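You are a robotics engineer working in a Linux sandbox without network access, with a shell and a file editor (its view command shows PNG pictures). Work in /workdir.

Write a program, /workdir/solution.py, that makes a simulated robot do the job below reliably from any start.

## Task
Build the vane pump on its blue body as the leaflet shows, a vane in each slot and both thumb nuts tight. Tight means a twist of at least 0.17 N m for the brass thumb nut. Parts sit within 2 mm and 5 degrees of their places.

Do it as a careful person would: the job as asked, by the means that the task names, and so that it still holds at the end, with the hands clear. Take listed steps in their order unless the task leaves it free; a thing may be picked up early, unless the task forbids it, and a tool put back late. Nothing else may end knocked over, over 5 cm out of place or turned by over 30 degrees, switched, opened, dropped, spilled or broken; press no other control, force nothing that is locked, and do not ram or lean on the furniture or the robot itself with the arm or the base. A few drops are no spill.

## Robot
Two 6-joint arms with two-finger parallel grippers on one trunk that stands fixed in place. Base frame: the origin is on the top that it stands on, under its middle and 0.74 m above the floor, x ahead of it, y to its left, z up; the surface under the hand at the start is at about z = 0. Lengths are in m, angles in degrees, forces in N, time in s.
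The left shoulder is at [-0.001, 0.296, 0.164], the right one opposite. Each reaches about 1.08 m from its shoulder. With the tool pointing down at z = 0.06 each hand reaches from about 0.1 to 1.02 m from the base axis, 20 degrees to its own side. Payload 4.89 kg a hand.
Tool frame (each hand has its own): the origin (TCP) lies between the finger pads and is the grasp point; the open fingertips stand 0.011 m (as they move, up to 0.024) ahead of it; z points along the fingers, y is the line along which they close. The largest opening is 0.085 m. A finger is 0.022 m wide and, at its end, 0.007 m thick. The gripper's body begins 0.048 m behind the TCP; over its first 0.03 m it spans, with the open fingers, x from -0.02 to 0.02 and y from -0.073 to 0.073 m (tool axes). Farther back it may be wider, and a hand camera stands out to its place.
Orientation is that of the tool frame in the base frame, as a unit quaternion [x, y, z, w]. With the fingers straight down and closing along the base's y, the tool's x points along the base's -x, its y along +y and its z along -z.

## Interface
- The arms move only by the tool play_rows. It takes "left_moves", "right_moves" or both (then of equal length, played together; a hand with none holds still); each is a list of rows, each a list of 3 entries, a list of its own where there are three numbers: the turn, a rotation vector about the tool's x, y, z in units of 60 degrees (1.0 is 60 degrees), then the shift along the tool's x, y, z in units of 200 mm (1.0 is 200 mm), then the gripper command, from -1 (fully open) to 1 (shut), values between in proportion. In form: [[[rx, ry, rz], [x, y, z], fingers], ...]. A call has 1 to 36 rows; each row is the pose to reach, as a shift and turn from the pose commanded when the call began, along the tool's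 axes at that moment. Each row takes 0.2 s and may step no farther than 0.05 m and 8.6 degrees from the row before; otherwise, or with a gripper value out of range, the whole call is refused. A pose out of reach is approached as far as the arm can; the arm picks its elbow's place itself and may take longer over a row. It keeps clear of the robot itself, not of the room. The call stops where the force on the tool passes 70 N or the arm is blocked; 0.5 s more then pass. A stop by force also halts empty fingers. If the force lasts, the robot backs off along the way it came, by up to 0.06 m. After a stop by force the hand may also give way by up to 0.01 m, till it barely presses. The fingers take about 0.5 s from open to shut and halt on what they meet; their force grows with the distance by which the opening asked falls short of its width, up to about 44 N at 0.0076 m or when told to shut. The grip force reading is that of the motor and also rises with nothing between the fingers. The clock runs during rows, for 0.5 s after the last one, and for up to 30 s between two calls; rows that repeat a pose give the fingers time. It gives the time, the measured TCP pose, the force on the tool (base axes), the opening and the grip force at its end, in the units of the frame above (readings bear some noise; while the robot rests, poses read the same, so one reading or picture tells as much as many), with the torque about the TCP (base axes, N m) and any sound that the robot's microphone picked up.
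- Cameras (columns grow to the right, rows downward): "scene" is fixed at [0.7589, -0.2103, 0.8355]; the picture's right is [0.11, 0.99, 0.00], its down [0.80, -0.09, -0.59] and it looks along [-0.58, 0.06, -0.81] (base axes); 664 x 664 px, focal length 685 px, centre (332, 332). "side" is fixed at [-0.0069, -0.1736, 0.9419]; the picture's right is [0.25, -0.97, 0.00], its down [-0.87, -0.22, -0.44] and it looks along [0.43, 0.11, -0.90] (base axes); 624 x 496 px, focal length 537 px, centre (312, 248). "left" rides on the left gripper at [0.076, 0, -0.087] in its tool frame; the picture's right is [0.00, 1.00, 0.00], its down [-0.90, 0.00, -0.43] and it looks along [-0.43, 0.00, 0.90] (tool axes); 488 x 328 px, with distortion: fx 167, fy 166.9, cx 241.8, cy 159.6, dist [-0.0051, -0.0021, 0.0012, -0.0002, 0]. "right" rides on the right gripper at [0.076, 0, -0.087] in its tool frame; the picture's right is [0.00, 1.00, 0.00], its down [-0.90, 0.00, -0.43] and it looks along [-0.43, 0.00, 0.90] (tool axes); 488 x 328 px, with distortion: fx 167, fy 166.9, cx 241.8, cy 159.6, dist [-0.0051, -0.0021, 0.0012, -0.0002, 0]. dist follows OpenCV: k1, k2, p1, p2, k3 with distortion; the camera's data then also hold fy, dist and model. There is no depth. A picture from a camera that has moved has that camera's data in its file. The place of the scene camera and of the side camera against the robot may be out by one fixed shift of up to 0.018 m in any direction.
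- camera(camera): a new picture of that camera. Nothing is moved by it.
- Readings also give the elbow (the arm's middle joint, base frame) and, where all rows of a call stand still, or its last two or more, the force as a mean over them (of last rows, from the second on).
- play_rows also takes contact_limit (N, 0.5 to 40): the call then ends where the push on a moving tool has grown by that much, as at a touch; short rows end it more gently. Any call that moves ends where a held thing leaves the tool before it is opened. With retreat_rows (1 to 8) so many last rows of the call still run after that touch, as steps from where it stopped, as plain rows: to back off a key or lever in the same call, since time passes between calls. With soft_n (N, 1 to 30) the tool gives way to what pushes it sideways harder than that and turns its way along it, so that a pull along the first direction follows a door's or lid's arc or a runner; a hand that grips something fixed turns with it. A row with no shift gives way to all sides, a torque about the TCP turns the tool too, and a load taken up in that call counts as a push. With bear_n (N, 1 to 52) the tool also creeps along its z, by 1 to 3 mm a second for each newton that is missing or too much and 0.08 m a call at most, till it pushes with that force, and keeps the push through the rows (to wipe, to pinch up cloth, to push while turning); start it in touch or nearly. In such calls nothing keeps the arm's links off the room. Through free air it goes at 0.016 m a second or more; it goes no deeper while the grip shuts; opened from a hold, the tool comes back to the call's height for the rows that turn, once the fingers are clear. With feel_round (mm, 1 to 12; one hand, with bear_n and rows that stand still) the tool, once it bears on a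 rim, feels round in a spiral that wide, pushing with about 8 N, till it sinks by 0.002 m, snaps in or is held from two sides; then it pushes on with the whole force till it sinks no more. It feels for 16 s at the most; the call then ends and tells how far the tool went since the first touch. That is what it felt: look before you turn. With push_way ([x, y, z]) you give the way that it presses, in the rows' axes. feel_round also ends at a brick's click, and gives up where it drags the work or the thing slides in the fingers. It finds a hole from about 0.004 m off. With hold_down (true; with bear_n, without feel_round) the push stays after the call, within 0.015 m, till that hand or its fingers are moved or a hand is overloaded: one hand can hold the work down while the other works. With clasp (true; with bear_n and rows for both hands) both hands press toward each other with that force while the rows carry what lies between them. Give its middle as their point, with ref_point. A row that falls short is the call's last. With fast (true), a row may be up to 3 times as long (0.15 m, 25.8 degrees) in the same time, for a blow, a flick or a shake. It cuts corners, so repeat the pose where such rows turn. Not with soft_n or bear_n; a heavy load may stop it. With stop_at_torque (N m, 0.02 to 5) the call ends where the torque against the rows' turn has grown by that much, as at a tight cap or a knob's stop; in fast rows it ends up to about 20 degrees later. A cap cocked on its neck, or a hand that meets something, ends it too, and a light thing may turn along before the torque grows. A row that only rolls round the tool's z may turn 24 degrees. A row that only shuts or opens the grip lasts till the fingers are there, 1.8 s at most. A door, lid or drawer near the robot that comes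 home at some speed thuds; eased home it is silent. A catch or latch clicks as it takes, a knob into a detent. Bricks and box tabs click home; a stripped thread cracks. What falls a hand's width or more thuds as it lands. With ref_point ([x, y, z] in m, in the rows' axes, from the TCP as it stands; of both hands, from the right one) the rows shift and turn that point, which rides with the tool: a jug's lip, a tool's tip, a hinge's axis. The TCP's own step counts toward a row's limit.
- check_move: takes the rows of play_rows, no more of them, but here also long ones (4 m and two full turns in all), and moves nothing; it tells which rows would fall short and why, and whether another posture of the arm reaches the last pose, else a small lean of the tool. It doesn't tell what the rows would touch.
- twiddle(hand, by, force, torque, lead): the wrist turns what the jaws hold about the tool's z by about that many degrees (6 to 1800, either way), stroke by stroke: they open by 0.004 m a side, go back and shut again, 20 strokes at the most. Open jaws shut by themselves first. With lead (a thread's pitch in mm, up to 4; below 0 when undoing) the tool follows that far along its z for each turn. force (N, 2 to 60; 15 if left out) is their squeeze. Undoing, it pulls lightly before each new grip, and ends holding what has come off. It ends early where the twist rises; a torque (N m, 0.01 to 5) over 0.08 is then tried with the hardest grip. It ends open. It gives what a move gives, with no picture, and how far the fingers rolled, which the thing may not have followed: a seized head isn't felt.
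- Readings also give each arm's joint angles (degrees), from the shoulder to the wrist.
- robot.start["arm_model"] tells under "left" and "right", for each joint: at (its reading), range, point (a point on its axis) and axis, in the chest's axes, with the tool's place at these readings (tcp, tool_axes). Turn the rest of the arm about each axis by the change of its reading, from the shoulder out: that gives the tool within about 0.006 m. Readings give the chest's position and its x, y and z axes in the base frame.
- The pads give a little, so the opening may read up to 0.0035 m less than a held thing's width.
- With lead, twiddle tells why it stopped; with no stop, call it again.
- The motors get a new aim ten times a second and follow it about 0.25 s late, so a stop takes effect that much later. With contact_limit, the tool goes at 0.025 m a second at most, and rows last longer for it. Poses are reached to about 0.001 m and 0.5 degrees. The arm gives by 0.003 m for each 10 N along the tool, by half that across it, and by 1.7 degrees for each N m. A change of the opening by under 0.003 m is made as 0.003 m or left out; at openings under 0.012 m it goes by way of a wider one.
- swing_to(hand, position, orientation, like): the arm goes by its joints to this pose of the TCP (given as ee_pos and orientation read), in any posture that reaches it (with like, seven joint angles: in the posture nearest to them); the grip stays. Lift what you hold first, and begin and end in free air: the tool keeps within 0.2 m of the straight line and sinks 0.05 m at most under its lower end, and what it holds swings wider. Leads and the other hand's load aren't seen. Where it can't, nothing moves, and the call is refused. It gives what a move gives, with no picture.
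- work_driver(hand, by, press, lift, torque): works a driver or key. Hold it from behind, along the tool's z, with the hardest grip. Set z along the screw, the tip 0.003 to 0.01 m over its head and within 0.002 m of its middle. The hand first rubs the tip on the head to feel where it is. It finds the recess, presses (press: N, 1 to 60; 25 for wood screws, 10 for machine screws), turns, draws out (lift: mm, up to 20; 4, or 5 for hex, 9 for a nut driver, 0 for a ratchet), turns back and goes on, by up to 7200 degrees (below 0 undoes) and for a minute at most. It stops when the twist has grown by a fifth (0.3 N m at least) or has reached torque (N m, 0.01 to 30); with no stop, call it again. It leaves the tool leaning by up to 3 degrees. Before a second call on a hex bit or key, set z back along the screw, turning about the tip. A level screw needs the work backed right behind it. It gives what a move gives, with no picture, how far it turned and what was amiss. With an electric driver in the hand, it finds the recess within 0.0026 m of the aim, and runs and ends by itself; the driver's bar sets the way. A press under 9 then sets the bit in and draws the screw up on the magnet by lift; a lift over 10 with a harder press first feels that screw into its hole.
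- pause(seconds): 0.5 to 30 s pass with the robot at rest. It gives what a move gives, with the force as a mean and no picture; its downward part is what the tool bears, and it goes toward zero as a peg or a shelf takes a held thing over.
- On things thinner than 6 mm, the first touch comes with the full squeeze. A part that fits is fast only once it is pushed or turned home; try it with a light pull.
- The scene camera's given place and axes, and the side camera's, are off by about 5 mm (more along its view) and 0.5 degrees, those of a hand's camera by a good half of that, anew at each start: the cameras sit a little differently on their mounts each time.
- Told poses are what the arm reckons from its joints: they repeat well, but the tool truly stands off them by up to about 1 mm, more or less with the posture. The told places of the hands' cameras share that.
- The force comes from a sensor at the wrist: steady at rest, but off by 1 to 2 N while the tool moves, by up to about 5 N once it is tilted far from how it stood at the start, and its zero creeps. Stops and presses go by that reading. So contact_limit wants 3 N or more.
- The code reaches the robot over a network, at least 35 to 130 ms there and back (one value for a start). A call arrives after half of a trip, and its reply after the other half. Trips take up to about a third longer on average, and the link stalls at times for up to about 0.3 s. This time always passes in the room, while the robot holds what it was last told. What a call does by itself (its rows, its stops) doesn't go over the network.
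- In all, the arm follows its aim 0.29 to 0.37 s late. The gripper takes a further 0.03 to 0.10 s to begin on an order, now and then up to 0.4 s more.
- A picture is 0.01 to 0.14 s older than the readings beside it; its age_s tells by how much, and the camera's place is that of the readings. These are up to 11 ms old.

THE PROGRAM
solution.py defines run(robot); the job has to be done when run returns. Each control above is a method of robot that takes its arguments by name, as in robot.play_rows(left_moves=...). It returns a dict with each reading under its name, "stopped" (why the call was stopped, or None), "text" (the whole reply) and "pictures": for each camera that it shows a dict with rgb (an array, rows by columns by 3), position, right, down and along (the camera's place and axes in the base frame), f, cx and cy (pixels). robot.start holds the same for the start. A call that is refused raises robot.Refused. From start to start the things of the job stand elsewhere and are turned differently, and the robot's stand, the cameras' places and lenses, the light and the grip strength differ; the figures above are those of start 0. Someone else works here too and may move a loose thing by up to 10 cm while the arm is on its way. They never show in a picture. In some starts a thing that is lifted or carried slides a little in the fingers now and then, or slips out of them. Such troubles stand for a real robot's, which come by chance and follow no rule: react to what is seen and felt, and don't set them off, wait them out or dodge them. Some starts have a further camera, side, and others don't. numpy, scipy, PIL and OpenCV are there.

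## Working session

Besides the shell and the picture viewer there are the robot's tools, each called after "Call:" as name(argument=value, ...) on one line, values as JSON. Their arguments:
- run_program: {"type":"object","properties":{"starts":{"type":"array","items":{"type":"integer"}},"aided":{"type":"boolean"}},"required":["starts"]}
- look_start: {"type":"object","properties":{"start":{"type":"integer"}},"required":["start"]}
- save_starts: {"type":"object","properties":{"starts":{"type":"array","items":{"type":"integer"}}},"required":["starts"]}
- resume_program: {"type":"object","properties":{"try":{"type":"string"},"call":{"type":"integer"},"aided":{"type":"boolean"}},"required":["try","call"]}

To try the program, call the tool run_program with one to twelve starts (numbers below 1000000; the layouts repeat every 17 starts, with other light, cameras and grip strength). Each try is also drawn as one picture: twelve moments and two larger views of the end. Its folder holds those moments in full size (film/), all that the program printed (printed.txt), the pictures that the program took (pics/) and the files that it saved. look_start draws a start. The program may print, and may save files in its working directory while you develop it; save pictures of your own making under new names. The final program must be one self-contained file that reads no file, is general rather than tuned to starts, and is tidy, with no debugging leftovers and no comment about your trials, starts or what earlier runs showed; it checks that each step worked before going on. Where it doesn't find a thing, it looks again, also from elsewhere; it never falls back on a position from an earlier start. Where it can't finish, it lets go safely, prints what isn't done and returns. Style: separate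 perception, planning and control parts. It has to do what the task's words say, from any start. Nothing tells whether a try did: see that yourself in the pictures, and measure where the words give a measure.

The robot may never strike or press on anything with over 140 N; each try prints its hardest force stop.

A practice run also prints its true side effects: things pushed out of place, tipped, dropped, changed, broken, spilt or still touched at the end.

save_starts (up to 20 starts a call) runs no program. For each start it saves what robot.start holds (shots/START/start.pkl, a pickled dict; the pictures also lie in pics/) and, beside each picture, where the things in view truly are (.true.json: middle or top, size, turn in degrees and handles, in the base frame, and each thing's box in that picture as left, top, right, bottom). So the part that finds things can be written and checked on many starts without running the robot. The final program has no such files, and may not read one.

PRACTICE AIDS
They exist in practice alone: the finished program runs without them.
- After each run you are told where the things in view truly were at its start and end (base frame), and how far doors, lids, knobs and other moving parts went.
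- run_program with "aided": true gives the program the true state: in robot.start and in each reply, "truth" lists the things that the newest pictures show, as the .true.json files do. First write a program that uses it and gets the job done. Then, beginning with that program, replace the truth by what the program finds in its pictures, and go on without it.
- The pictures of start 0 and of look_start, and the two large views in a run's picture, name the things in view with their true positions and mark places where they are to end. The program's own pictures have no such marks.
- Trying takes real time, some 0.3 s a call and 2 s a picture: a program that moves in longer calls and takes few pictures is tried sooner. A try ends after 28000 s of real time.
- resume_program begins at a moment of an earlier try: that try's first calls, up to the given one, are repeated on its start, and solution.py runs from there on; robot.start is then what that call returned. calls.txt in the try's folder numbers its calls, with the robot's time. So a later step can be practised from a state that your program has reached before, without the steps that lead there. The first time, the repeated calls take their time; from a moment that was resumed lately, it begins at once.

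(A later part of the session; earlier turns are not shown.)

```bash
cd /workdir/dev && ls -la && cat p1_shapes.py
```

```text
total 172
drwxr-xr-x 2 agent agent  4096 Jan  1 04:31 .
drwxr-xr-x 7 agent agent  4096 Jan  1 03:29 ..
-rw-r--r-- 1 agent agent  3768 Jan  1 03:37 ba.py
-rw-r--r-- 1 agent agent  1357 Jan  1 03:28 base.py
-rw-r--r-- 1 agent agent  1565 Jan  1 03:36 cam.py
-rw-r--r-- 1 agent agent  1079 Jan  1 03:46 devlog.py
-rw-r--r-- 1 agent agent   526 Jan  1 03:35 dm.py
-rw-r--r-- 1 agent agent  1577 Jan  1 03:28 e1.py
-rw-r--r-- 1 agent agent  2274 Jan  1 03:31 e2.py
-rw-r--r-- 1 agent agent  2671 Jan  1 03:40 e3.py
-rw-r--r-- 1 agent agent   740 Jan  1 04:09 lay.py
-rw-r--r-- 1 agent agent  8841 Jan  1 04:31 layouts.py
-rw-r--r-- 1 agent agent 22819 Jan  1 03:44 lib.py
-rw-r--r-- 1 agent agent  1139 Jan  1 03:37 m1.py
-rw-r--r-- 1 agent agent  2459 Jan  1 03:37 m2.py
-rw-r--r-- 1 agent agent   666 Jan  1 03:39 m3.py
-rw-r--r-- 1 agent agent  1034 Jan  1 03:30 mont.py
-rw-r--r-- 1 agent agent 11487 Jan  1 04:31 p1_shapes.py
-rw-r--r-- 1 agent agent 11797 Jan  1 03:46 p2_vision.py
-rw-r--r-- 1 agent agent  8691 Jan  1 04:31 p3_control.py
-rw-r--r-- 1 agent agent  6099 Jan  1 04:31 p4_planning.py
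-rw-r--r-- 1 agent agent  3635 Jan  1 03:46 proto.py
-rw-r--r-- 1 agent agent   440 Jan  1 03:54 proto2.py
-rw-r--r-- 1 agent agent   478 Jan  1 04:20 proto3.py
-rw-r--r-- 1 agent agent  1562 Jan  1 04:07 proto4.py
-rw-r--r-- 1 agent agent  3504 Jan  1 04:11 protolib.py
-rw-r--r-- 1 agent agent  1584 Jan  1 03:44 t1.py
-rw-r--r-- 1 agent agent  1090 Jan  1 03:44 tools.py
-rw-r--r-- 1 agent agent   395 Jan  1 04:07 v1.py
"""Builds the vane pump: dowels, shaft, cam ring, rotor, vanes, cover and thumb nuts, in the leaflet's order.

Lengths are in mm and angles in degrees; poses are 4 x 4 matrices in the base frame.
The parts are GEOMETRY (shapes), PERCEPTION (pictures to poses), CONTROL (the hands),
PLANNING (grasps, ways and the choice of hand) and THE JOB (the steps with their checks).
"""
import functools
import itertools
from dataclasses import dataclass, field

import cv2
import numpy as np
from scipy import fft
from scipy.spatial import ConvexHull
from scipy.spatial.transform import Rotation

# ====================================================================================== GEOMETRY

EDGE_SPACING = 1.8
ORIGIN = np.eye(4)


def pose(x=0.0, y=0.0, z=0.0, yaw=0.0, pitch=0.0, roll=0.0):
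    result = np.eye(4)
    result[:3, :3] = Rotation.from_euler("ZYX", [yaw, pitch, roll], degrees=True).as_matrix()
    result[:3, 3] = x, y, z
    return result


def shifted(frame, x=0.0, y=0.0, z=0.0):
    return pose(x, y, z) @ frame


def inverse(frame):
    return np.linalg.inv(frame)


def transform(frame, points):
    return np.asarray(points, float) @ frame[:3, :3].T + frame[:3, 3]


def place_of(frame):
    return frame[:3, 3].copy()


def yaw_of(frame):
    return float(np.degrees(np.arctan2(frame[1, 0], frame[0, 0])))


def turn_of(frame):
    return Rotation.from_matrix(frame[:3, :3]).as_rotvec(degrees=True)


def tilt_of(frame):
    return float(np.degrees(np.arccos(np.clip(frame[2, 2], -1, 1))))


def wrapped(angle, period=360.0):
    return (angle + period / 2) % period - period / 2


def polar(radius, angle):
    return radius * np.array([np.cos(np.radians(angle)), np.sin(np.radians(angle))])


def length(vector):
    return float(np.linalg.norm(vector))


def left_of(vectors):
    return np.stack([-vectors[..., 1], vectors[..., 0]], -1)


class Disc:
    def __init__(self, radius, centre=(0.0, 0.0)):
        self.radius, self.centre = radius, np.array(centre, float)

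    def distance(self, xy):
        return np.hypot(xy[..., 0] - self.centre[0], xy[..., 1] - self.centre[1]) - self.radius

    def rim(self, start=0.0, end=360.0):
        count = max(4, int(np.radians(end - start) * self.radius / min(EDGE_SPACING, self.radius / 2.5)))
        normals = polar(1.0, start + (np.arange(count) + 0.5) / count * (end - start)).T
        return self.centre + self.radius * normals, left_of(normals)

    def uprights(self, eye):
        away = eye[:2] - self.centre
        if length(away) <= self.radius:
            return np.zeros((0, 2))
        bearing = np.degrees(np.arctan2(away[1], away[0]))
        half = np.degrees(np.arccos(self.radius / length(away)))
        return self.centre + polar(self.radius, bearing + np.array([-half, half])).T


class Polygon:
    """A convex outline with its corners in counter-clockwise order."""

    def __init__(self, corners):
        self.corners = np.array(corners, float)
        self.sides = np.roll(self.corners, -1, 0) - self.corners
        self.normals = -left_of(self.sides) / np.linalg.norm(self.sides, axis=1, keepdims=True)

    def distance(self, xy):
        return (xy @ self.normals.T - (self.corners * self.normals).sum(1)).max(-1)

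    def rim(self):
        points, tangents = [], []
        for corner, side in zip(self.corners, self.sides):
            span = length(side)
            count = max(3, int(span / (EDGE_SPACING if span < 60 else 2 * EDGE_SPACING)))
            points.append(corner + np.linspace(1.2 / span, 1 - 1.2 / span, count)[:, None] * side)
            tangents.append(np.tile(side / span, (count, 1)))
        return np.vstack(points), np.vstack(tangents)

    def uprights(self, eye):
        return self.corners


def rectangle(size_x, size_y, centre=(0.0, 0.0), angle=0.0):
    corners = np.array([[1, 1], [-1, 1], [-1, -1], [1, -1]]) * [size_x / 2, size_y / 2]
    return Polygon(corners @ pose(yaw=angle)[:2, :2].T + centre)


def hexagon(across_flats, centre=(0.0, 0.0)):
    return Polygon(polar(across_flats / np.sqrt(3), 30 + 60 * np.arange(6)).T + centre)


class Prism:
    """Outlines less holes, drawn up between two heights. Marks are further lines on its top."""

    def __init__(self, low, high, outlines, holes=(), marks=(), rims=(0.5, 1.0), sides=0.7):
        self.low, self.high, self.outlines, self.holes = low, high, list(outlines), list(holes)
        self.side_weight = sides
        points, tangents = (np.vstack(part) for part in zip(*(s.rim() for s in self.outlines + self.holes)))
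        on_rim = abs(self.distance(points)) < 0.01
        points, tangents = points[on_rim], tangents[on_rim]
        self.centre = (points.min(0) + points.max(0)) / 2
        self.radius = np.linalg.norm(points - self.centre, axis=1).max() + 1.5
        lines = [(points, tangents, low, rims[0]), (points, tangents, high, rims[1])]
        lines += [(*mark, high, 1.0) for mark in marks]
        self.rims = np.vstack([np.c_[p, np.full(len(p), z), t, np.zeros(len(p)), np.full(len(p), weight)]
                               for p, t, z, weight in lines])

    def distance(self, xy):
        return np.max([np.min([s.distance(xy) for s in self.outlines], 0)] + [-h.distance(xy) for h in self.holes], 0)

    def edges(self, eye):
        """Rows of point, tangent and weight for the rims and for the upright edges seen from the eye."""
        feet = np.vstack([s.uprights(eye) for s in self.outlines + self.holes])
        feet = feet[abs(self.distance(feet)) < 0.01]
        heights = np.arange(self.low + 1.5, self.high - 1.0, 1.3 * EDGE_SPACING)
        uprights = [[*foot, z, 0, 0, 1, self.side_weight] for foot in feet for z in heights]
        return np.vstack([self.rims, np.reshape(uprights, (-1, 7))])

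    def hides(self, points, eye, margin):
        ray = eye - points
        rise = np.where(abs(ray[:, 2]) < 1e-6, 1e-6, ray[:, 2])
        levels = np.array([[self.low - margin], [self.high + margin]])
        crossings = np.sort((levels - points[:, 2]) / rise, axis=0)
        run = np.maximum(np.linalg.norm(ray[:, :2], axis=1), 1e-6)
        nearest = ((self.centre - points[:, :2]) * ray[:, :2]).sum(1) / run ** 2
        miss = np.linalg.norm(points[:, :2] + nearest[:, None] * ray[:, :2] - self.centre, axis=1)
        half = np.sqrt(np.maximum((self.radius + margin) ** 2 - miss ** 2, 0)) / run
        clear = (max(margin, 0) * 2) / np.linalg.norm(ray, axis=1)
        first = np.max([crossings[0], nearest - half, clear], 0)
        last = np.min([crossings[1], nearest + half, np.ones(len(points))], 0)
        hidden = last > first
        steps = first[hidden, None] + np.linspace(0, 1, 12) ** 1.5 * (last - first)[hidden, None]
        samples = points[hidden, None, :2] + steps[..., None] * ray[hidden, None, :2]
        hidden[hidden] = self.distance(samples).min(1) < margin
        return hidden


class Solid:
    def __init__(self, *prisms):
        self.prisms = prisms
        self.height = max(prism.high for prism in prisms)
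        self.points = np.vstack([prism.rims[:, :3] for prism in prisms])
        self.radius = float(np.linalg.norm(self.points[:, :2], axis=1).max())

    def hides(self, points, eye, margin):
        return np.any([prism.hides(points, eye, margin) for prism in self.prisms], 0)

    def distance(self, points):
        return np.min([np.max([p.distance(points[:, :2]), points[:, 2] - p.high, p.low - points[:, 2]], 0)
                       for p in self.prisms], 0)

    def edges(self, eye):
        rows = np.vstack([prism.edges(eye) for prism in self.prisms])
        rows = rows[rows[:, 6] > 0]
        return rows[~self.hides(rows[:, :3], eye, -0.15)]


# The parts, each in a frame with its origin in the middle of its foot.
EAR_CIRCLE = 45.6
STUDS = [polar(EAR_CIRCLE, angle) for angle in (20, 200)]
DOWEL_HOLES = [polar(EAR_CIRCLE, angle) for angle in (110, 305)]
PLATE_TOP, BODY_TOP, RING_TOP, COVER_TOP, STUD_TOP = 7.5, 40.0, 66.0, 75.0, 85.8
DOWEL_FOOT, SHAFT_FOOT, VANE_CIRCLE, CHAMFER = 26.0, 8.0, 20.2, 0.6
FLANGE = [Disc(39.9)] + [Disc(9.25, ear) for ear in STUDS + DOWEL_HOLES]
EAR_HOLES = [Disc(4.35, ear) for ear in STUDS + DOWEL_HOLES]
PORTS = [Disc(radius).rim(angle - 34, angle + 34) for radius in (20.5, 25.4) for angle in (0, 180)]
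BOLTS = [Disc(5.0, (x, y)) for x in (-52.6, 52.6) for y in (-52.6, 52.6)]

BODY = Solid(
    Prism(0, PLATE_TOP, [rectangle(121.2, 121.2)], rims=(0, 0.6), sides=0),
    Prism(PLATE_TOP, PLATE_TOP + 4, BOLTS, rims=(0, 0.2), sides=0),
    Prism(PLATE_TOP, BODY_TOP - CHAMFER, FLANGE, [Disc(7.05)] + [Disc(4.0, hole) for hole in DOWEL_HOLES], PORTS,
          rims=(0, 1), sides=0),
    *[Prism(BODY_TOP, STUD_TOP - CHAMFER / 2, [Disc(3.3, stud)], rims=(0, 0.3), sides=0.4) for stud in STUDS])
RING = Solid(Prism(0, 26.0, FLANGE, [Disc(31.4, (0, 3.3))] + EAR_HOLES))
COVER = Solid(Prism(0, 8.5, FLANGE, EAR_HOLES, rims=(0.3, 1)),
              Prism(8.5, 24.8, [Disc(13.4)], [Disc(6.45)], rims=(0, 1), sides=0.3))
SLOTS = [rectangle(20, 5.9, polar(22, angle), angle) for angle in range(0, 360, 60)]
ROTOR = Solid(Prism(0, 26.0, [Disc(26.7)], [hexagon(15.5)] + SLOTS, rims=(0.3, 1), sides=0.4))
NUT = Solid(Prism(0, 8, [Disc(7.8)], [Disc(4.5)], rims=(0.3, 0), sides=0),
            Prism(8, 20.9, [Disc(10.6)], [Disc(4.5)], rims=(0, 1)))
DOWEL = Solid(Prism(0, 48, [Disc(3.8)], rims=(0.5, 1), sides=1))
SHAFT = Solid(Prism(0, 30, [Disc(6.6)], rims=(0.5, 0), sides=1),
              Prism(30, 58.5, [hexagon(15.0)], rims=(0.3, 0.7), sides=0.7),
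              Prism(58.5, 96, [Disc(6.1)], rims=(0, 1), sides=1))
VANE = Solid(Prism(0, 26, [rectangle(14.8, 4.9)], rims=(1, 1), sides=1))

# The wooden holder, with the places of what stands in it.
HOLDER_FLOOR, HOLDER_TOP = 5.0, 14.0
HOLDER_DOWELS = [pose(x, 40, HOLDER_FLOOR) for x in (-48, 48)]
HOLDER_SHAFT = pose(0, 40, HOLDER_FLOOR)
HOLDER_VANES = [pose(x, y, HOLDER_FLOOR) for y in (-8, -46) for x in (-48, 0, 48)]
HOLDER = Solid(Prism(0, HOLDER_TOP, [rectangle(140, 130)],
                     [rectangle(16, 6, place_of(p)[:2]) for p in HOLDER_VANES]
                     + [Disc(4.5, place_of(p)[:2]) for p in HOLDER_DOWELS] + [Disc(7.3, place_of(HOLDER_SHAFT)[:2])],
                     rims=(0.3, 0.6), sides=0.3))


def fingertips(opening):
    """How far the fingertips stand ahead of the TCP at this opening."""
    return np.sqrt(57.5 ** 2 - (opening / 2 - 5.7) ** 2) - 33.0


def box_corners(x, y, z):
    return np.array(list(itertools.product(x, y, z)), float)


def gripper_hulls(opening):
    """Convex pieces of the gripper in the tool frame, each as its corner points."""
    half, tip = opening / 2, fingertips(opening)
    finger = [
        box_corners((-11, 11), (half, half + 7.5), (tip - 38, tip)),
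        np.vstack([box_corners((-8, 8), (half + 5, half + 12), (tip - 8,)),
                   box_corners((-13.5, 13.5), (half + 2, half + 16), (tip - 36, tip - 50))]),
        np.vstack([box_corners((-19.5, 19.5), (half + 1.5, half + 13), (tip - 38, tip - 50)),
                   box_corners((-19.5, 19.5), (7, 20), (-82,))]),
        np.vstack([box_corners((-13.5, 13.5), (half + 10, half + 31), (tip - 46, tip - 56)),
                   box_corners((-13.5, 13.5), (half / 6 + 50, half / 6 + 66), (-78,))]),
    ]
    palm = np.vstack([box_corners((-20, 20), (-18, 18), (-48.5,)), box_corners((-33, 33), (-35, 35), (-85, -110))])
    return finger + [piece * [1, -1, 1] for piece in finger] + [palm]


CAMERA_HOUSING = box_corners((30, 104), (-24, 24), (-76, -125))
```

```bash
cd /workdir/dev && cat p2_vision.py
```

```text
# ====================================================================================== PERCEPTION

def twisted(frame, step):
    """The frame shifted and turned along its own axes by a step of three shifts (mm) and three turns (rad)."""
    change = np.eye(4)
    change[:3, :3] = Rotation.from_rotvec(step[3:]).as_matrix()
    change[:3, 3] = step[:3]
    return frame @ change


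class Mount:
    """Where a hand's camera sits on the tool: as told, and as calibration has corrected it."""

    TOLD = pose(76.35, 0, -86.6) @ pose(pitch=-25.5) @ pose(yaw=90)
    SPREAD = np.r_[[3.0] * 3, np.radians([0.35] * 3)]

    def __init__(self):
        self.error = np.zeros(6)
        self.calibrated = False


class View:
    """One picture with its camera."""

    def __init__(self, picture, mount=None, opening=None):
        self.told = np.eye(4)
        u, _, vt = np.linalg.svd(np.c_[picture["right"], picture["down"], picture["along"]])
        self.told[:3, :3] = u @ vt
        self.told[:3, 3] = np.array(picture["position"]) * 1000
        self.focal = np.array([picture["f"], picture.get("fy", picture["f"])])
        self.centre = np.array([picture["cx"], picture["cy"]])
        self.distortion = np.array(picture.get("dist", np.zeros(5)), float)
        self.mount, self.opening = mount or Mount(), opening
        self.tool = self.told @ inverse(Mount.TOLD)
        self.rgb = picture["rgb"]
        self.image = cv2.GaussianBlur(self.rgb.astype(np.float32), (0, 0), 0.6)
        slopes = np.linalg.norm(self.image[:, 1:] - self.image[:, :-1], axis=-1)
        self.grain = max(1.5, float(np.median(slopes)))
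        self._free = {}

    @property
    def camera(self):
        return twisted(self.told, self.mount.error)

    @property
    def eye(self):
        return place_of(self.camera)

    def pixels(self, local):
        x, y = (local[..., k] / np.maximum(local[..., 2], 1.0) for k in (0, 1))
        k1, k2, p1, p2, k3 = self.distortion
        r2 = np.minimum(x * x + y * y, 5.0)
        radial = 1 + r2 * (k1 + r2 * (k2 + r2 * k3))
        return self.centre + self.focal * np.stack([x * radial + 2 * p1 * x * y + p2 * (r2 + 2 * x * x),
                                                    y * radial + p1 * (r2 + 2 * y * y) + 2 * p2 * x * y], -1)

    def project(self, points):
        return self.pixels(transform(inverse(self.camera), points))

    def free(self):
        """The mask of the pixels that show the room and not the picture's border or the hand itself."""
        known = self.mount.calibrated
        if known not in self._free:
            covered = np.zeros(self.rgb.shape[:2], np.uint8)
            if self.opening is not None:
                for hull in gripper_hulls(self.opening):
                    corners = self.project(transform(self.tool, hull)).astype(np.float32)
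                    cv2.fillConvexPoly(covered, np.round(cv2.convexHull(corners)).astype(np.int32), 1)
            covered[[0, -1]] = covered[:, [0, -1]] = 1
            self._free[known] = cv2.dilate(covered, np.ones((3, 3), np.uint8), iterations=2 if known else 7) == 0
        return self._free[known]

    def shows(self, uv):
        height, width = self.rgb.shape[:2]
        column, row = (np.clip(np.round(uv[..., k]), 0, size - 1).astype(int) for k, size in enumerate((width, height)))
        return self.free()[row, column]

    def colours(self, uv, interpolation=cv2.INTER_LINEAR):
        uv = np.asarray(uv, np.float32)
        return cv2.remap(self.image, uv[..., 0], uv[..., 1], interpolation, borderMode=cv2.BORDER_REPLICATE)

    def nearest_edges(self, uv, normals, reach):
        """Along each normal, the offset and the strength of the clearest edge within reach (pixels)."""
        offsets = np.arange(-reach - 1, reach + 1.01, 0.25)
        line = uv[:, None] + offsets[:, None] * normals[:, None]
        beside = 0.7 * left_of(normals)[:, None]
        one, other = (self.colours(line + side * beside, cv2.INTER_CUBIC) for side in (1, -1))
        profile, offsets = (one + other) / 2, offsets[2:-2]
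        slope = np.linalg.norm(profile[:, 4:] - profile[:, :-4], axis=-1)
        askew = np.linalg.norm(one - other, axis=-1)[:, 2:-2] / 1.4
        peaks = (slope[:, 1:-1] >= slope[:, :-2]) & (slope[:, 1:-1] >= slope[:, 2:]) & (slope > 1.5 * askew)[:, 1:-1]
        merit = np.sqrt(slope[:, 1:-1]) * peaks * np.exp(-0.5 * (offsets[1:-1] / reach) ** 2)
        rows, best = np.arange(len(uv)), merit.argmax(1) + 1
        before, at, after = (slope[rows, best + k] for k in (-1, 0, 1))
        fine = np.clip(0.5 * (before - after) / np.minimum(before - 2 * at + after, -1e-6), -1, 1)
        return offsets[best] + 0.25 * fine, at * peaks[rows, best - 1]


@dataclass
class Fit:
    """A pose with the share of the model's edges that the pictures bear out, and how many were in sight."""
    pose: np.ndarray
    score: float
    seen: float


def visible_edges(pieces, frame, view, others=()):
    """The edges of a group of (solid, pose in the frame) that a view shows, as rows in that frame."""
    eye = transform(inverse(frame), view.eye)
    blockers = list(pieces) + [(solid, inverse(frame) @ place) for solid, place in others]
    found = []
    for index, (solid, place) in enumerate(pieces):
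        rows = solid.edges(transform(inverse(place), eye))
        rows[:, :3], rows[:, 3:6] = transform(place, rows[:, :3]), rows[:, 3:6] @ place[:3, :3].T
        rows = rows[view.shows(view.project(transform(frame, rows[:, :3])))]
        for other, (blocker, at) in enumerate(blockers):
            if other != index and len(rows):
                back, margin = inverse(at), -0.15 if other < len(pieces) else 1.0
                rows = rows[~blocker.hides(transform(back, rows[:, :3]), transform(back, eye), margin)]
        found.append(rows)
    return np.vstack(found)


def match_edges(rows, frame, view, reach):
    """For each edge point: its distance from the picture's edge, its weight, and that distance's
    change with the frame's own six motions and with those of the camera."""
    relative = inverse(view.camera) @ frame
    local = transform(relative, rows[:, :3])
    uv = view.pixels(local)
    along = view.pixels(local + 0.1 * rows[:, 3:6] @ relative[:3, :3].T) - uv
    stretch = np.maximum(np.linalg.norm(along, axis=1), 1e-9)
    normals = left_of(along) / stretch[:, None]
    offset, strength = view.nearest_edges(uv, normals, reach)
    scaled = normals * view.focal / local[:, 2:]
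    gradient = np.c_[scaled, -(scaled * local[:, :2]).sum(1) / local[:, 2]]
    own = gradient @ relative[:3, :3]
    weight = rows[:, 6] * np.minimum(1, stretch * 10 * local[:, 2] / view.focal[0])
    clarity = np.clip((strength / view.grain - 1.5) / 5, 0, 1)
    return (offset, weight, clarity, np.c_[own, np.cross(rows[:, :3], own)], -np.c_[gradient, np.cross(local, gradient)])


FLAT = (10.0, 10.0, 0, 0, 0, 10.0)
ROUND = (10.0, 10.0, 0, 0, 0, 0)
WIDE, NARROW = (4, 3, 2, 1.5, 1.2, 1.2), (2, 1.5, 1.2, 1.2)


def fit_pose(pieces, frame, views, spread=FLAT, others=(), reaches=WIDE, calibrate=False):
    """Moves the frame until the model's edges lie on those of the pictures.

    spread tells how far the frame may be off along and about its own axes; 0 holds that motion fixed.
    With calibrate, the mount of the views' camera is fitted along with it.
    """
    mount = views[0].mount
    sigma = np.r_[spread[:3], np.radians(spread[3:]), Mount.SPREAD * calibrate]
    free = sigma > 0
    moved = np.zeros(6)
    for count, reach in enumerate(reaches + (1.2,)):
        if count % 3 == 0:
            edges = [(visible_edges(pieces, frame, view, others), view) for view in views]
        matches = [match_edges(rows, frame, view, reach) for rows, view in edges if len(rows)]
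        if not matches:
            return Fit(frame, 0.0, 0.0)
        offset, weight, clarity, by_frame, by_camera = (np.concatenate(part) for part in zip(*matches))
        if count == len(reaches):
            break
        jacobian = np.c_[by_frame, by_camera][:, free]
        stiffness, away, step = 1 / sigma[free] ** 2, np.r_[moved, mount.error][free], np.zeros(free.sum())
        for _ in range(4):
            trust = weight * clarity / (1 + ((offset - jacobian @ step) / max(0.35, reach / 3)) ** 2)
            step = np.linalg.solve((jacobian.T * trust) @ jacobian + np.diag(stiffness),
                                   (jacobian.T * trust) @ offset - stiffness * away)
        full = np.zeros(12)
        full[free] = step
        frame, moved, mount.error = twisted(frame, full[:6]), moved + full[:6], mount.error + full[6:]
    agreement = np.minimum(1, 2.5 * clarity) * np.exp(-0.5 * (offset / 0.6) ** 2)
    return Fit(frame, float(weight @ agreement / weight.sum()), float(weight.sum()))


def direction_field(view, xs, ys, height):
    """The picture laid out on a level plane, as edge directions (doubled angles) and the mask of what is seen."""
    grid = np.stack([*np.meshgrid(xs, ys), np.full((len(ys), len(xs)), height)], -1)
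    uv = view.project(grid)
    seen = view.shows(uv)
    flat = view.colours(uv)
    gradient = cv2.Sobel(flat, cv2.CV_32F, 1, 0) / 8 + 1j * cv2.Sobel(flat, cv2.CV_32F, 0, 1) / 8
    density = np.maximum(*(np.linalg.norm(np.gradient(uv, axis=k), axis=-1) for k in (0, 1)))
    floor = (3.0 * view.grain * np.minimum(density, 1.5)) ** 2
    return (gradient ** 2).sum(-1) / ((abs(gradient) ** 2).sum(-1) + floor) * seen, seen


def search_poses(pieces, view, centre, half, yaws, rest=np.eye(4), count=4):
    """The likeliest poses of a group of solids on the bench within a square, by matching edge directions."""
    eye = transform(inverse(rest), [0, 0, 3000.0])
    rows = []
    for solid, place in pieces:
        own, lying = solid.edges(transform(inverse(place), eye)), rest @ place
        rows.append(np.c_[transform(lying, own[:, :3]), own[:, 3:6] @ lying[:3, :3].T, own[:, 6]])
    rows = np.vstack(rows)
    rows = rows[(abs(rows[:, 5]) < 0.5) & (rows[:, 2] > 1.0)]
    radius = np.linalg.norm(rows[:, :2], axis=1).max()
    cell = float(np.clip(1.1 * view.eye[2] / view.focal[0], 0.9, 2.0))
    size = fft.next_fast_len(int(2 * (half + radius) / cell))
    xs, ys = (centre[k] + (np.arange(size) - size // 2) * cell for k in (0, 1))
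    levels = np.round(rows[:, 2] / 4)
    spectra = {}
    for level in np.unique(levels):
        directions, seen = direction_field(view, xs, ys, rows[levels == level, 2].mean())
        blurred = cv2.GaussianBlur(np.dstack([directions.real, directions.imag]).astype(np.float32), (0, 0), 0.7)
        spectra[level] = fft.fft2(blurred[..., 0] + 1j * blurred[..., 1])
    best, best_yaw = np.full((size, size), -1.0), np.zeros((size, size))
    for yaw in yaws:
        turn = np.exp(1j * np.radians(yaw))
        spots = (rows[:, 0] + 1j * rows[:, 1]) * turn / cell
        normals = 1j * (rows[:, 3] + 1j * rows[:, 4]) * turn
        total = 0
        for level, spectrum in spectra.items():
            template, own = np.zeros((size, size), np.complex64), levels == level
            np.add.at(template, (np.round(spots.imag[own]).astype(int), np.round(spots.real[own]).astype(int)),
                      (normals ** 2 * rows[:, 6])[own])
            total = total + spectrum * np.conj(fft.fft2(template))
        score = fft.ifft2(total).real / rows[:, 6].sum()
        best_yaw[score > best], best = yaw, np.maximum(best, score)
    best[abs(ys - centre[1]) > half] = best[:, abs(xs - centre[0]) > half] = -1
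    poses = []
    for _ in range(count):
        row, column = np.unravel_index(best.argmax(), best.shape)
        poses.append((float(best[row, column]), pose(xs[column], ys[row], 0, best_yaw[row, column])))
        best[np.hypot(xs - xs[column], (ys - ys[row])[:, None]) < max(8.0, radius / 3)] = -1
    return poses
```

```bash
cd /workdir/dev && cat p3_control.py p4_planning.py devlog.py
```

```text
# ====================================================================================== CONTROL

DOWN = pose(pitch=180)
FULL_OPENING = 85.0
WRIST_OFFSET, WRIST_LENGTH = 133.3, 242.0
PARKED_HEADING, SWING_RADIUS, SWING_HEIGHT = 160.0, 470.0, 420.0
ROWS_PER_MOVE = 21


class Trouble(Exception):
    """A step didn't go as planned."""


def tool_pose(x, y, z, yaw):
    """The fingers straight down, with the camera looking along yaw."""
    return pose(x, y, z, yaw) @ DOWN


def tool_yaw(tool):
    return float(np.degrees(np.arctan2(-tool[0, 1], tool[1, 1])))


def at_height(frame, z):
    return shifted(frame, z=z - frame[2, 3])


class Hand:
    """One arm with its gripper and camera. Its poses are in the frame in which its camera's places are told."""

    def __init__(self, robot, side):
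        self.robot, self.side = robot, side
        self.base = np.array(robot.start["arm_model"][side]["point"][0][:2]) * 1000
        self.outward = 1 if side == "left" else -1
        self.mount = Mount()
        self.asked_opening = FULL_OPENING
        self.offsets = []
        self.parked = False
        self.note(robot.start)
        self.look()

    def note(self, reply):
        self.reply, self.view = reply, None
        self.told = np.eye(4)
        self.told[:3, :3] = Rotation.from_quat(reply[self.side + "_orientation"]).as_matrix()
        self.told[:3, 3] = np.array(reply[self.side + "_ee_pos"]) * 1000
        self.opening = reply[self.side + "_opening"] * 1000
        self.force = np.array(reply[self.side + "_wrist_force"])
        self.moment = np.array(reply[self.side + "_moment"])
        return reply["stopped"] if "stopped" in reply else None

    @property
    def tool(self):
        return self.view.tool if self.view else shifted(self.told, *np.mean(self.offsets, 0))

    def look(self):
        self.view = View(self.robot.camera(camera=self.side)["pictures"][self.side], self.mount, self.opening)
        self.offsets = self.offsets[-7:] + [place_of(self.view.tool) - place_of(self.told)]
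        return self.view

    def wrist(self, tool):
        """Where the wrist is at this pose, seen from the arm's base."""
        return transform(tool, [0, 0, -WRIST_LENGTH])[:2] - self.base

    def heading(self, tool):
        """Where the arm points at this pose."""
        away = self.wrist(tool)
        aside = np.arcsin(min(1.0, WRIST_OFFSET / max(length(away), 1.0)))
        return float(np.degrees(np.arctan2(away[1], away[0]) + self.outward * aside))

    def twist(self, tool):
        """About how far the last joint is from its middle at this pose."""
        return wrapped(tool_yaw(tool) - self.heading(tool))

    def upright(self, x, y, z):
        """The fingers straight down at this place, with the last joint in its middle."""
        return tool_pose(x, y, z, self.heading(tool_pose(x, y, z, 0)))

    def between(self, start, end, step, turn_step):
        """Poses from start to end: round the arm's base where it's in the way, turning as the last joint allows."""
        swing = self.twist(end) - self.twist(start) + self.heading(end) - self.heading(start)
        rest = turn_of(inverse(start) @ pose(yaw=-swing) @ end)
        first, last = (complex(*(frame[:2, 3] - self.base)) for frame in (start, end))
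        shares = np.linspace(0, 1, 41)
        track = first + shares * (last - first)
        if abs(track).min() < min(abs(first), abs(last), 320) - 5:
            track = (np.interp(shares, (0, 1), np.abs([first, last]))
                     * np.exp(1j * np.interp(shares, (0, 1), np.angle([first, last]))))
        rise = end[2, 3] - start[2, 3]
        span = np.hypot(abs(np.diff(track)).max() * 40, rise)
        count = int(max(1, np.ceil(span / step), np.ceil((abs(swing) + length(rest)) / turn_step)))
        poses = []
        for share in np.arange(1, count + 1) / count:
            frame = twisted(pose(yaw=share * swing) @ start, np.r_[0, 0, 0, np.radians(rest * share)])
            spot = np.interp(share, shares, track)
            frame[:3, 3] = self.base[0] + spot.real, self.base[1] + spot.imag, start[2, 3] + share * rise
            poses.append(frame)
        return poses

    def way(self, stations, step, turn_step):
        starts = [self.tool] + list(stations)
        return [frame for start, end in zip(starts, stations) for frame in self.between(start, end, step, turn_step)]

    def rows(self, poses):
        back, turn, rows = inverse(self.tool), np.zeros(3), []
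        fingers = float(np.clip(1 - 2 * self.asked_opening / FULL_OPENING, -1, 1))
        for frame in poses:
            short = turn_of(back @ frame)
            ways_round = [short + laps * 360 * short / max(length(short), 1e-9) for laps in (0, -1, 1)]
            turn = ways_round[int(np.argmin([length(other - turn) for other in ways_round]))]
            rows.append([(turn / 60).tolist(), (place_of(back @ frame) / 200).tolist(), fingers])
        return {self.side + "_moves": rows}

    def may_reach(self, tool):
        """A quick look at whether a pose lies within the arm's ring and the last joint's range."""
        return 225 < length(self.wrist(tool)) < 915 and abs(self.twist(tool)) < 168

    def reaches(self, *stations):
        """Whether the arm can go through these poses without meeting the robot or a joint's end."""
        if not all(self.may_reach(tool) for tool in stations):
            return False
        try:
            reply = self.robot.check_move(**self.rows(self.way(stations, 150, 60)))
        except self.robot.Refused:
            return False
        return "fall short" not in reply["text"]

    def play(self, poses, **options):
        """Plays one call; returns why it stopped early, or None."""
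        try:
            return self.note(self.robot.play_rows(**self.rows(poses), **options))
        except self.robot.Refused as refusal:
            raise Trouble(f"a move of the {self.side} arm was refused: {refusal}") from refusal

    def move(self, *stations, step=40.0):
        """Goes through free air by way of these poses."""
        poses = self.way(stations, step, 7.5)
        poses.append(poses[-1])
        for first in range(0, len(poses), ROWS_PER_MOVE):
            if first and length(place_of(self.tool) - place_of(poses[first])) > 48:
                raise Trouble(f"the {self.side} arm fell behind on its way")
            stopped = self.play(poses[first:first + ROWS_PER_MOVE])
            if stopped:
                raise Trouble(f"the {self.side} arm was {stopped}")
        if length(place_of(self.tool) - place_of(stations[-1])) > 15:
            raise Trouble(f"the {self.side} arm fell short of its aim")

    def travel(self, target, height):
        """Goes up to the height, across, and down to the target."""
        self.move(at_height(self.tool, max(height, self.tool[2, 3])), at_height(target, max(height, target[2, 3])), target)

    def feel(self, *stations, limit=5.0, step=4.0):
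        """Goes slowly by way of these poses; returns whether a touch ended the way."""
        poses = self.way(stations, step, 4.0)
        poses.append(poses[-1])
        return any(self.play(poses[first:first + 36], contact_limit=limit) for first in range(0, len(poses), 36))

    def bear(self, force, seconds=2.0, **options):
        """Pushes straight down with this force, then eases off without lifting."""
        downward = (-self.tool[2, :3]).tolist()
        self.play([self.tool] * int(seconds / 0.2), bear_n=force, push_way=downward, **options)
        self.play([self.tool] * 5, bear_n=1, push_way=downward)

    def set_opening(self, width):
        self.asked_opening = min(width, FULL_OPENING)
        self.play([self.tool])

    def screw(self, angle, pitch, torque):
        """Turns what stands between the fingers clockwise; returns why that ended early, or None."""
        stopped = self.note(self.robot.twiddle(hand=self.side, by=angle, lead=pitch, torque=torque))
        self.asked_opening = self.opening
        return stopped

    def swung(self, heading):
        """The pose high up with the arm pointing this far to its own side."""
        yaw = heading * self.outward
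        spot = self.base + polar(SWING_RADIUS, yaw) + polar(WRIST_OFFSET, yaw - 90 * self.outward)
        return tool_pose(*spot, SWING_HEIGHT, yaw)

    def park(self):
        """Swings the arm back, so that its shoulder leaves room for the other hand."""
        if not self.parked:
            self.move(at_height(self.tool, max(self.tool[2, 3], 190)), self.swung(0), self.swung(PARKED_HEADING))
            self.parked = True

    def unpark(self):
        if self.parked:
            self.parked = False
            self.move(self.swung(0))


# ====================================================================================== PLANNING

CLEAR_HEIGHT = 116.0
TRAVEL_HEIGHT = 150.0
FRONT_LIMIT = 400.0


@dataclass(frozen=True, eq=False)
class Kind:
    """How a sort of part is gripped and seated."""
    name: str
    solid: Solid
    width: float
    grip_height: float
    grip_yaws: tuple
    symmetry: int
    spread: tuple
    room: float = 16.0
    drop: int = 0

    def grasp(self, yaw, lean):
        """The tool's pose in the part's frame."""
        return pose(z=self.grip_height, yaw=yaw, pitch=lean) @ pose(z=fingertips(self.width)) @ DOWN

    @property
    def opening(self):
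        return min(self.width + self.room, FULL_OPENING)


ALL_ROUND = tuple(range(0, 360, 30))
DOWELS = Kind("dowel", DOWEL, 7.8, 34.0, ALL_ROUND, 30, ROUND)
SHAFTS = Kind("shaft", SHAFT, 12.0, 76.0, ALL_ROUND, 60, (10, 10, 0, 0, 0, 2))
RINGS = Kind("cam ring", RING, 80.0, 12.0, (155, 335, 72.5, 252.5, 145, 325, 165, 345), 360, FLAT)
ROTORS = Kind("rotor", ROTOR, 53.4, 18.0, ALL_ROUND[1::2], 60, FLAT, drop=16)
VANES = Kind("vane", VANE, 4.9, 16.0, (0, 180), 180, (10, 10, 0, 0, 0, 2), room=12.0, drop=19)
COVERS = Kind("cover", COVER, 27.5, 13.0, ALL_ROUND, 360, FLAT, room=20.0)
NUTS = Kind("thumb nut", NUT, 21.4, 9.0, ALL_ROUND, 30, ROUND)


@dataclass(frozen=True, eq=False)
class Step:
    """One part to fit, in the body's frame: its seat, the height at which its foot first meets the pump,
    the height from which on it is guided, and the spot on its top that tells whether it is home."""
    name: str
    kind: Kind
    seat: np.ndarray
    entry: float
    guided: float
    spot: tuple


def leaflet_steps():
    steps = [Step(f"dowel {n + 1}", DOWELS, pose(*hole, DOWEL_FOOT), BODY_TOP, BODY_TOP - 3, (0, 0, 48))
             for n, hole in enumerate(DOWEL_HOLES)]
    steps += [Step("shaft", SHAFTS, pose(z=SHAFT_FOOT), BODY_TOP, BODY_TOP - 15, (0, 0, 96)),
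              Step("cam ring", RINGS, pose(z=BODY_TOP), STUD_TOP, BODY_TOP + 4, (*polar(35, 252), 26)),
              Step("rotor", ROTORS, pose(z=BODY_TOP), SHAFT_FOOT + 96, RING_TOP - 6, (*polar(22, 90), 26))]
    steps += [Step(f"vane {n + 1}", VANES, pose(*polar(VANE_CIRCLE, 60 * n), BODY_TOP, 60 * n), RING_TOP, RING_TOP - 5,
                   (2, 0, 26)) for n in range(6)]
    steps += [Step("cover", COVERS, pose(z=RING_TOP), SHAFT_FOOT + 96, RING_TOP + 3, (*polar(30, 252), 9))]
    steps += [Step(f"thumb nut {n + 1}", NUTS, pose(*stud, COVER_TOP), STUD_TOP, STUD_TOP - 1.5, (0, 0, 21))
              for n, stud in enumerate(STUDS)]
    return steps


@functools.lru_cache(maxsize=None)
def gripper_shape(opening):
    """The gripper's corners, and the planes of its convex pieces."""
    pieces = gripper_hulls(opening) + [CAMERA_HOUSING]
    return np.vstack(pieces), [np.unique(ConvexHull(piece).equations.round(6), axis=0) for piece in pieces]


def clearance(tool, opening, obstacles):
    """About how far the gripper stays from the bench and from these (solid, pose) pairs."""
    corners, hulls = gripper_shape(round(opening))
    corners = transform(tool, corners)
    gap = corners[:, 2].min()
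    for solid, place in obstacles:
        if length((place_of(place) - place_of(tool))[:2]) < solid.radius + 180:
            points = transform(inverse(tool) @ place, solid.points)
            gap = min(gap, solid.distance(transform(inverse(place), corners)).min(),
                      *((points @ planes[:, :3].T + planes[:, 3]).max(1).min() for planes in hulls))
    return float(gap)


def awkwardness(hand, tool):
    """Lower for an easy wrist, and for a hand that keeps back from what stands at the bench's far side."""
    front = transform(tool, gripper_shape(40)[0])[:, 0].max()
    return abs(hand.twist(tool)) / 60 + max(0.0, front - FRONT_LIMIT) / 15


def grasps(hand, kind, place, obstacles, leans):
    """The grasps of a part that touch nothing known, the easiest first."""
    found = []
    for yaw, lean in itertools.product(kind.grip_yaws, leans):
        grasp = kind.grasp(yaw, lean)
        if hand.may_reach(place @ grasp) and clearance(place @ grasp, kind.opening, [(kind.solid, place)]) > 1.5:
            gap = clearance(place @ grasp, kind.opening, obstacles)
            if gap > 1.5:
                found.append((awkwardness(hand, place @ grasp) + max(0.0, 7 - gap) + abs(lean), grasp))
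    return [grasp for _, grasp in sorted(found, key=lambda option: option[0])]


def seatings(hand, kind, seat, grasp, pump):
    """The turns of a seat at which the hand has room to let go, each with the height that the part is then above it."""
    turned = [seat @ pose(yaw=yaw) for yaw in range(0, 360, kind.symmetry)]
    for place in sorted(turned, key=lambda place: awkwardness(hand, place @ grasp)):
        if hand.may_reach(place @ grasp):
            for height in range(kind.drop + 1):
                tool = shifted(place, z=height) @ grasp
                if min(clearance(tool, opening, pump) for opening in (kind.width, kind.opening)) > 1.5:
                    yield inverse(seat) @ place, height
                    break


@dataclass
class Plan:
    hand: Hand
    grasp: np.ndarray
    turn: np.ndarray
    drop: float


def carrying_height(tool, place):
    """The tool's height at which the foot of the part that it holds passes over everything."""
    return max(TRAVEL_HEIGHT, CLEAR_HEIGHT + tool[2, 3] - place[2, 3])


def plan_transfer(hand, kind, place, seat, obstacles, pump, leans):
    """A grasp with which this hand can both take the part and seat it, or None."""
    for grasp in grasps(hand, kind, place, obstacles, leans):
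        height = carrying_height(place @ grasp, place)
        ways = list(itertools.islice(seatings(hand, kind, seat, grasp, pump), 3))
        if ways and hand.reaches(at_height(place @ grasp, height), shifted(place @ grasp, z=-3)):
            for turn, drop in ways:
                tool = shifted(seat @ turn, z=drop) @ grasp
                if hand.reaches(at_height(tool, height), tool):
                    return Plan(hand, grasp, turn, drop)
    return None


# ---- development only
import pickle, time as _time
LOG = []
_look, _play = Hand.look, Hand.play
def _logged_look(self):
    r = self.robot.camera(camera=self.side)
    pic = r["pictures"][self.side]
    v = self.take_in(pic)
    v.index = len(LOG)
    LOG.append(dict(side=self.side, pic=pic, opening=self.opening, mount=self.mount.error.copy(), truth=r.get("truth"), notes=[]))
    return v
Hand.look = _logged_look
def say(hand, what):
    r = hand.reply
    extra = [l for l in r["text"].split("\n") if not l.startswith(("left_", "right_", "chest", "time", "left joints", "right joints"))]
    print(f"{r['time_s']:7.1f} {hand.side[0]} {what}: p={place_of(hand.tool).round(2)} yaw={tool_yaw(hand.tool):.2f} F={hand.force} M={hand.moment} w={hand.opening:.1f} g={r[hand.side + '_finger_force']}", [e[:230] for e in extra] or "")
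def show(frame):
    return f"{place_of(frame).round(2)} {Rotation.from_matrix(frame[:3,:3]).as_euler('ZYX', degrees=True).round(2)}"
def save_log():
    pickle.dump(LOG, open("log.pkl", "wb"))
np.set_printoptions(suppress=True, linewidth=200)
```

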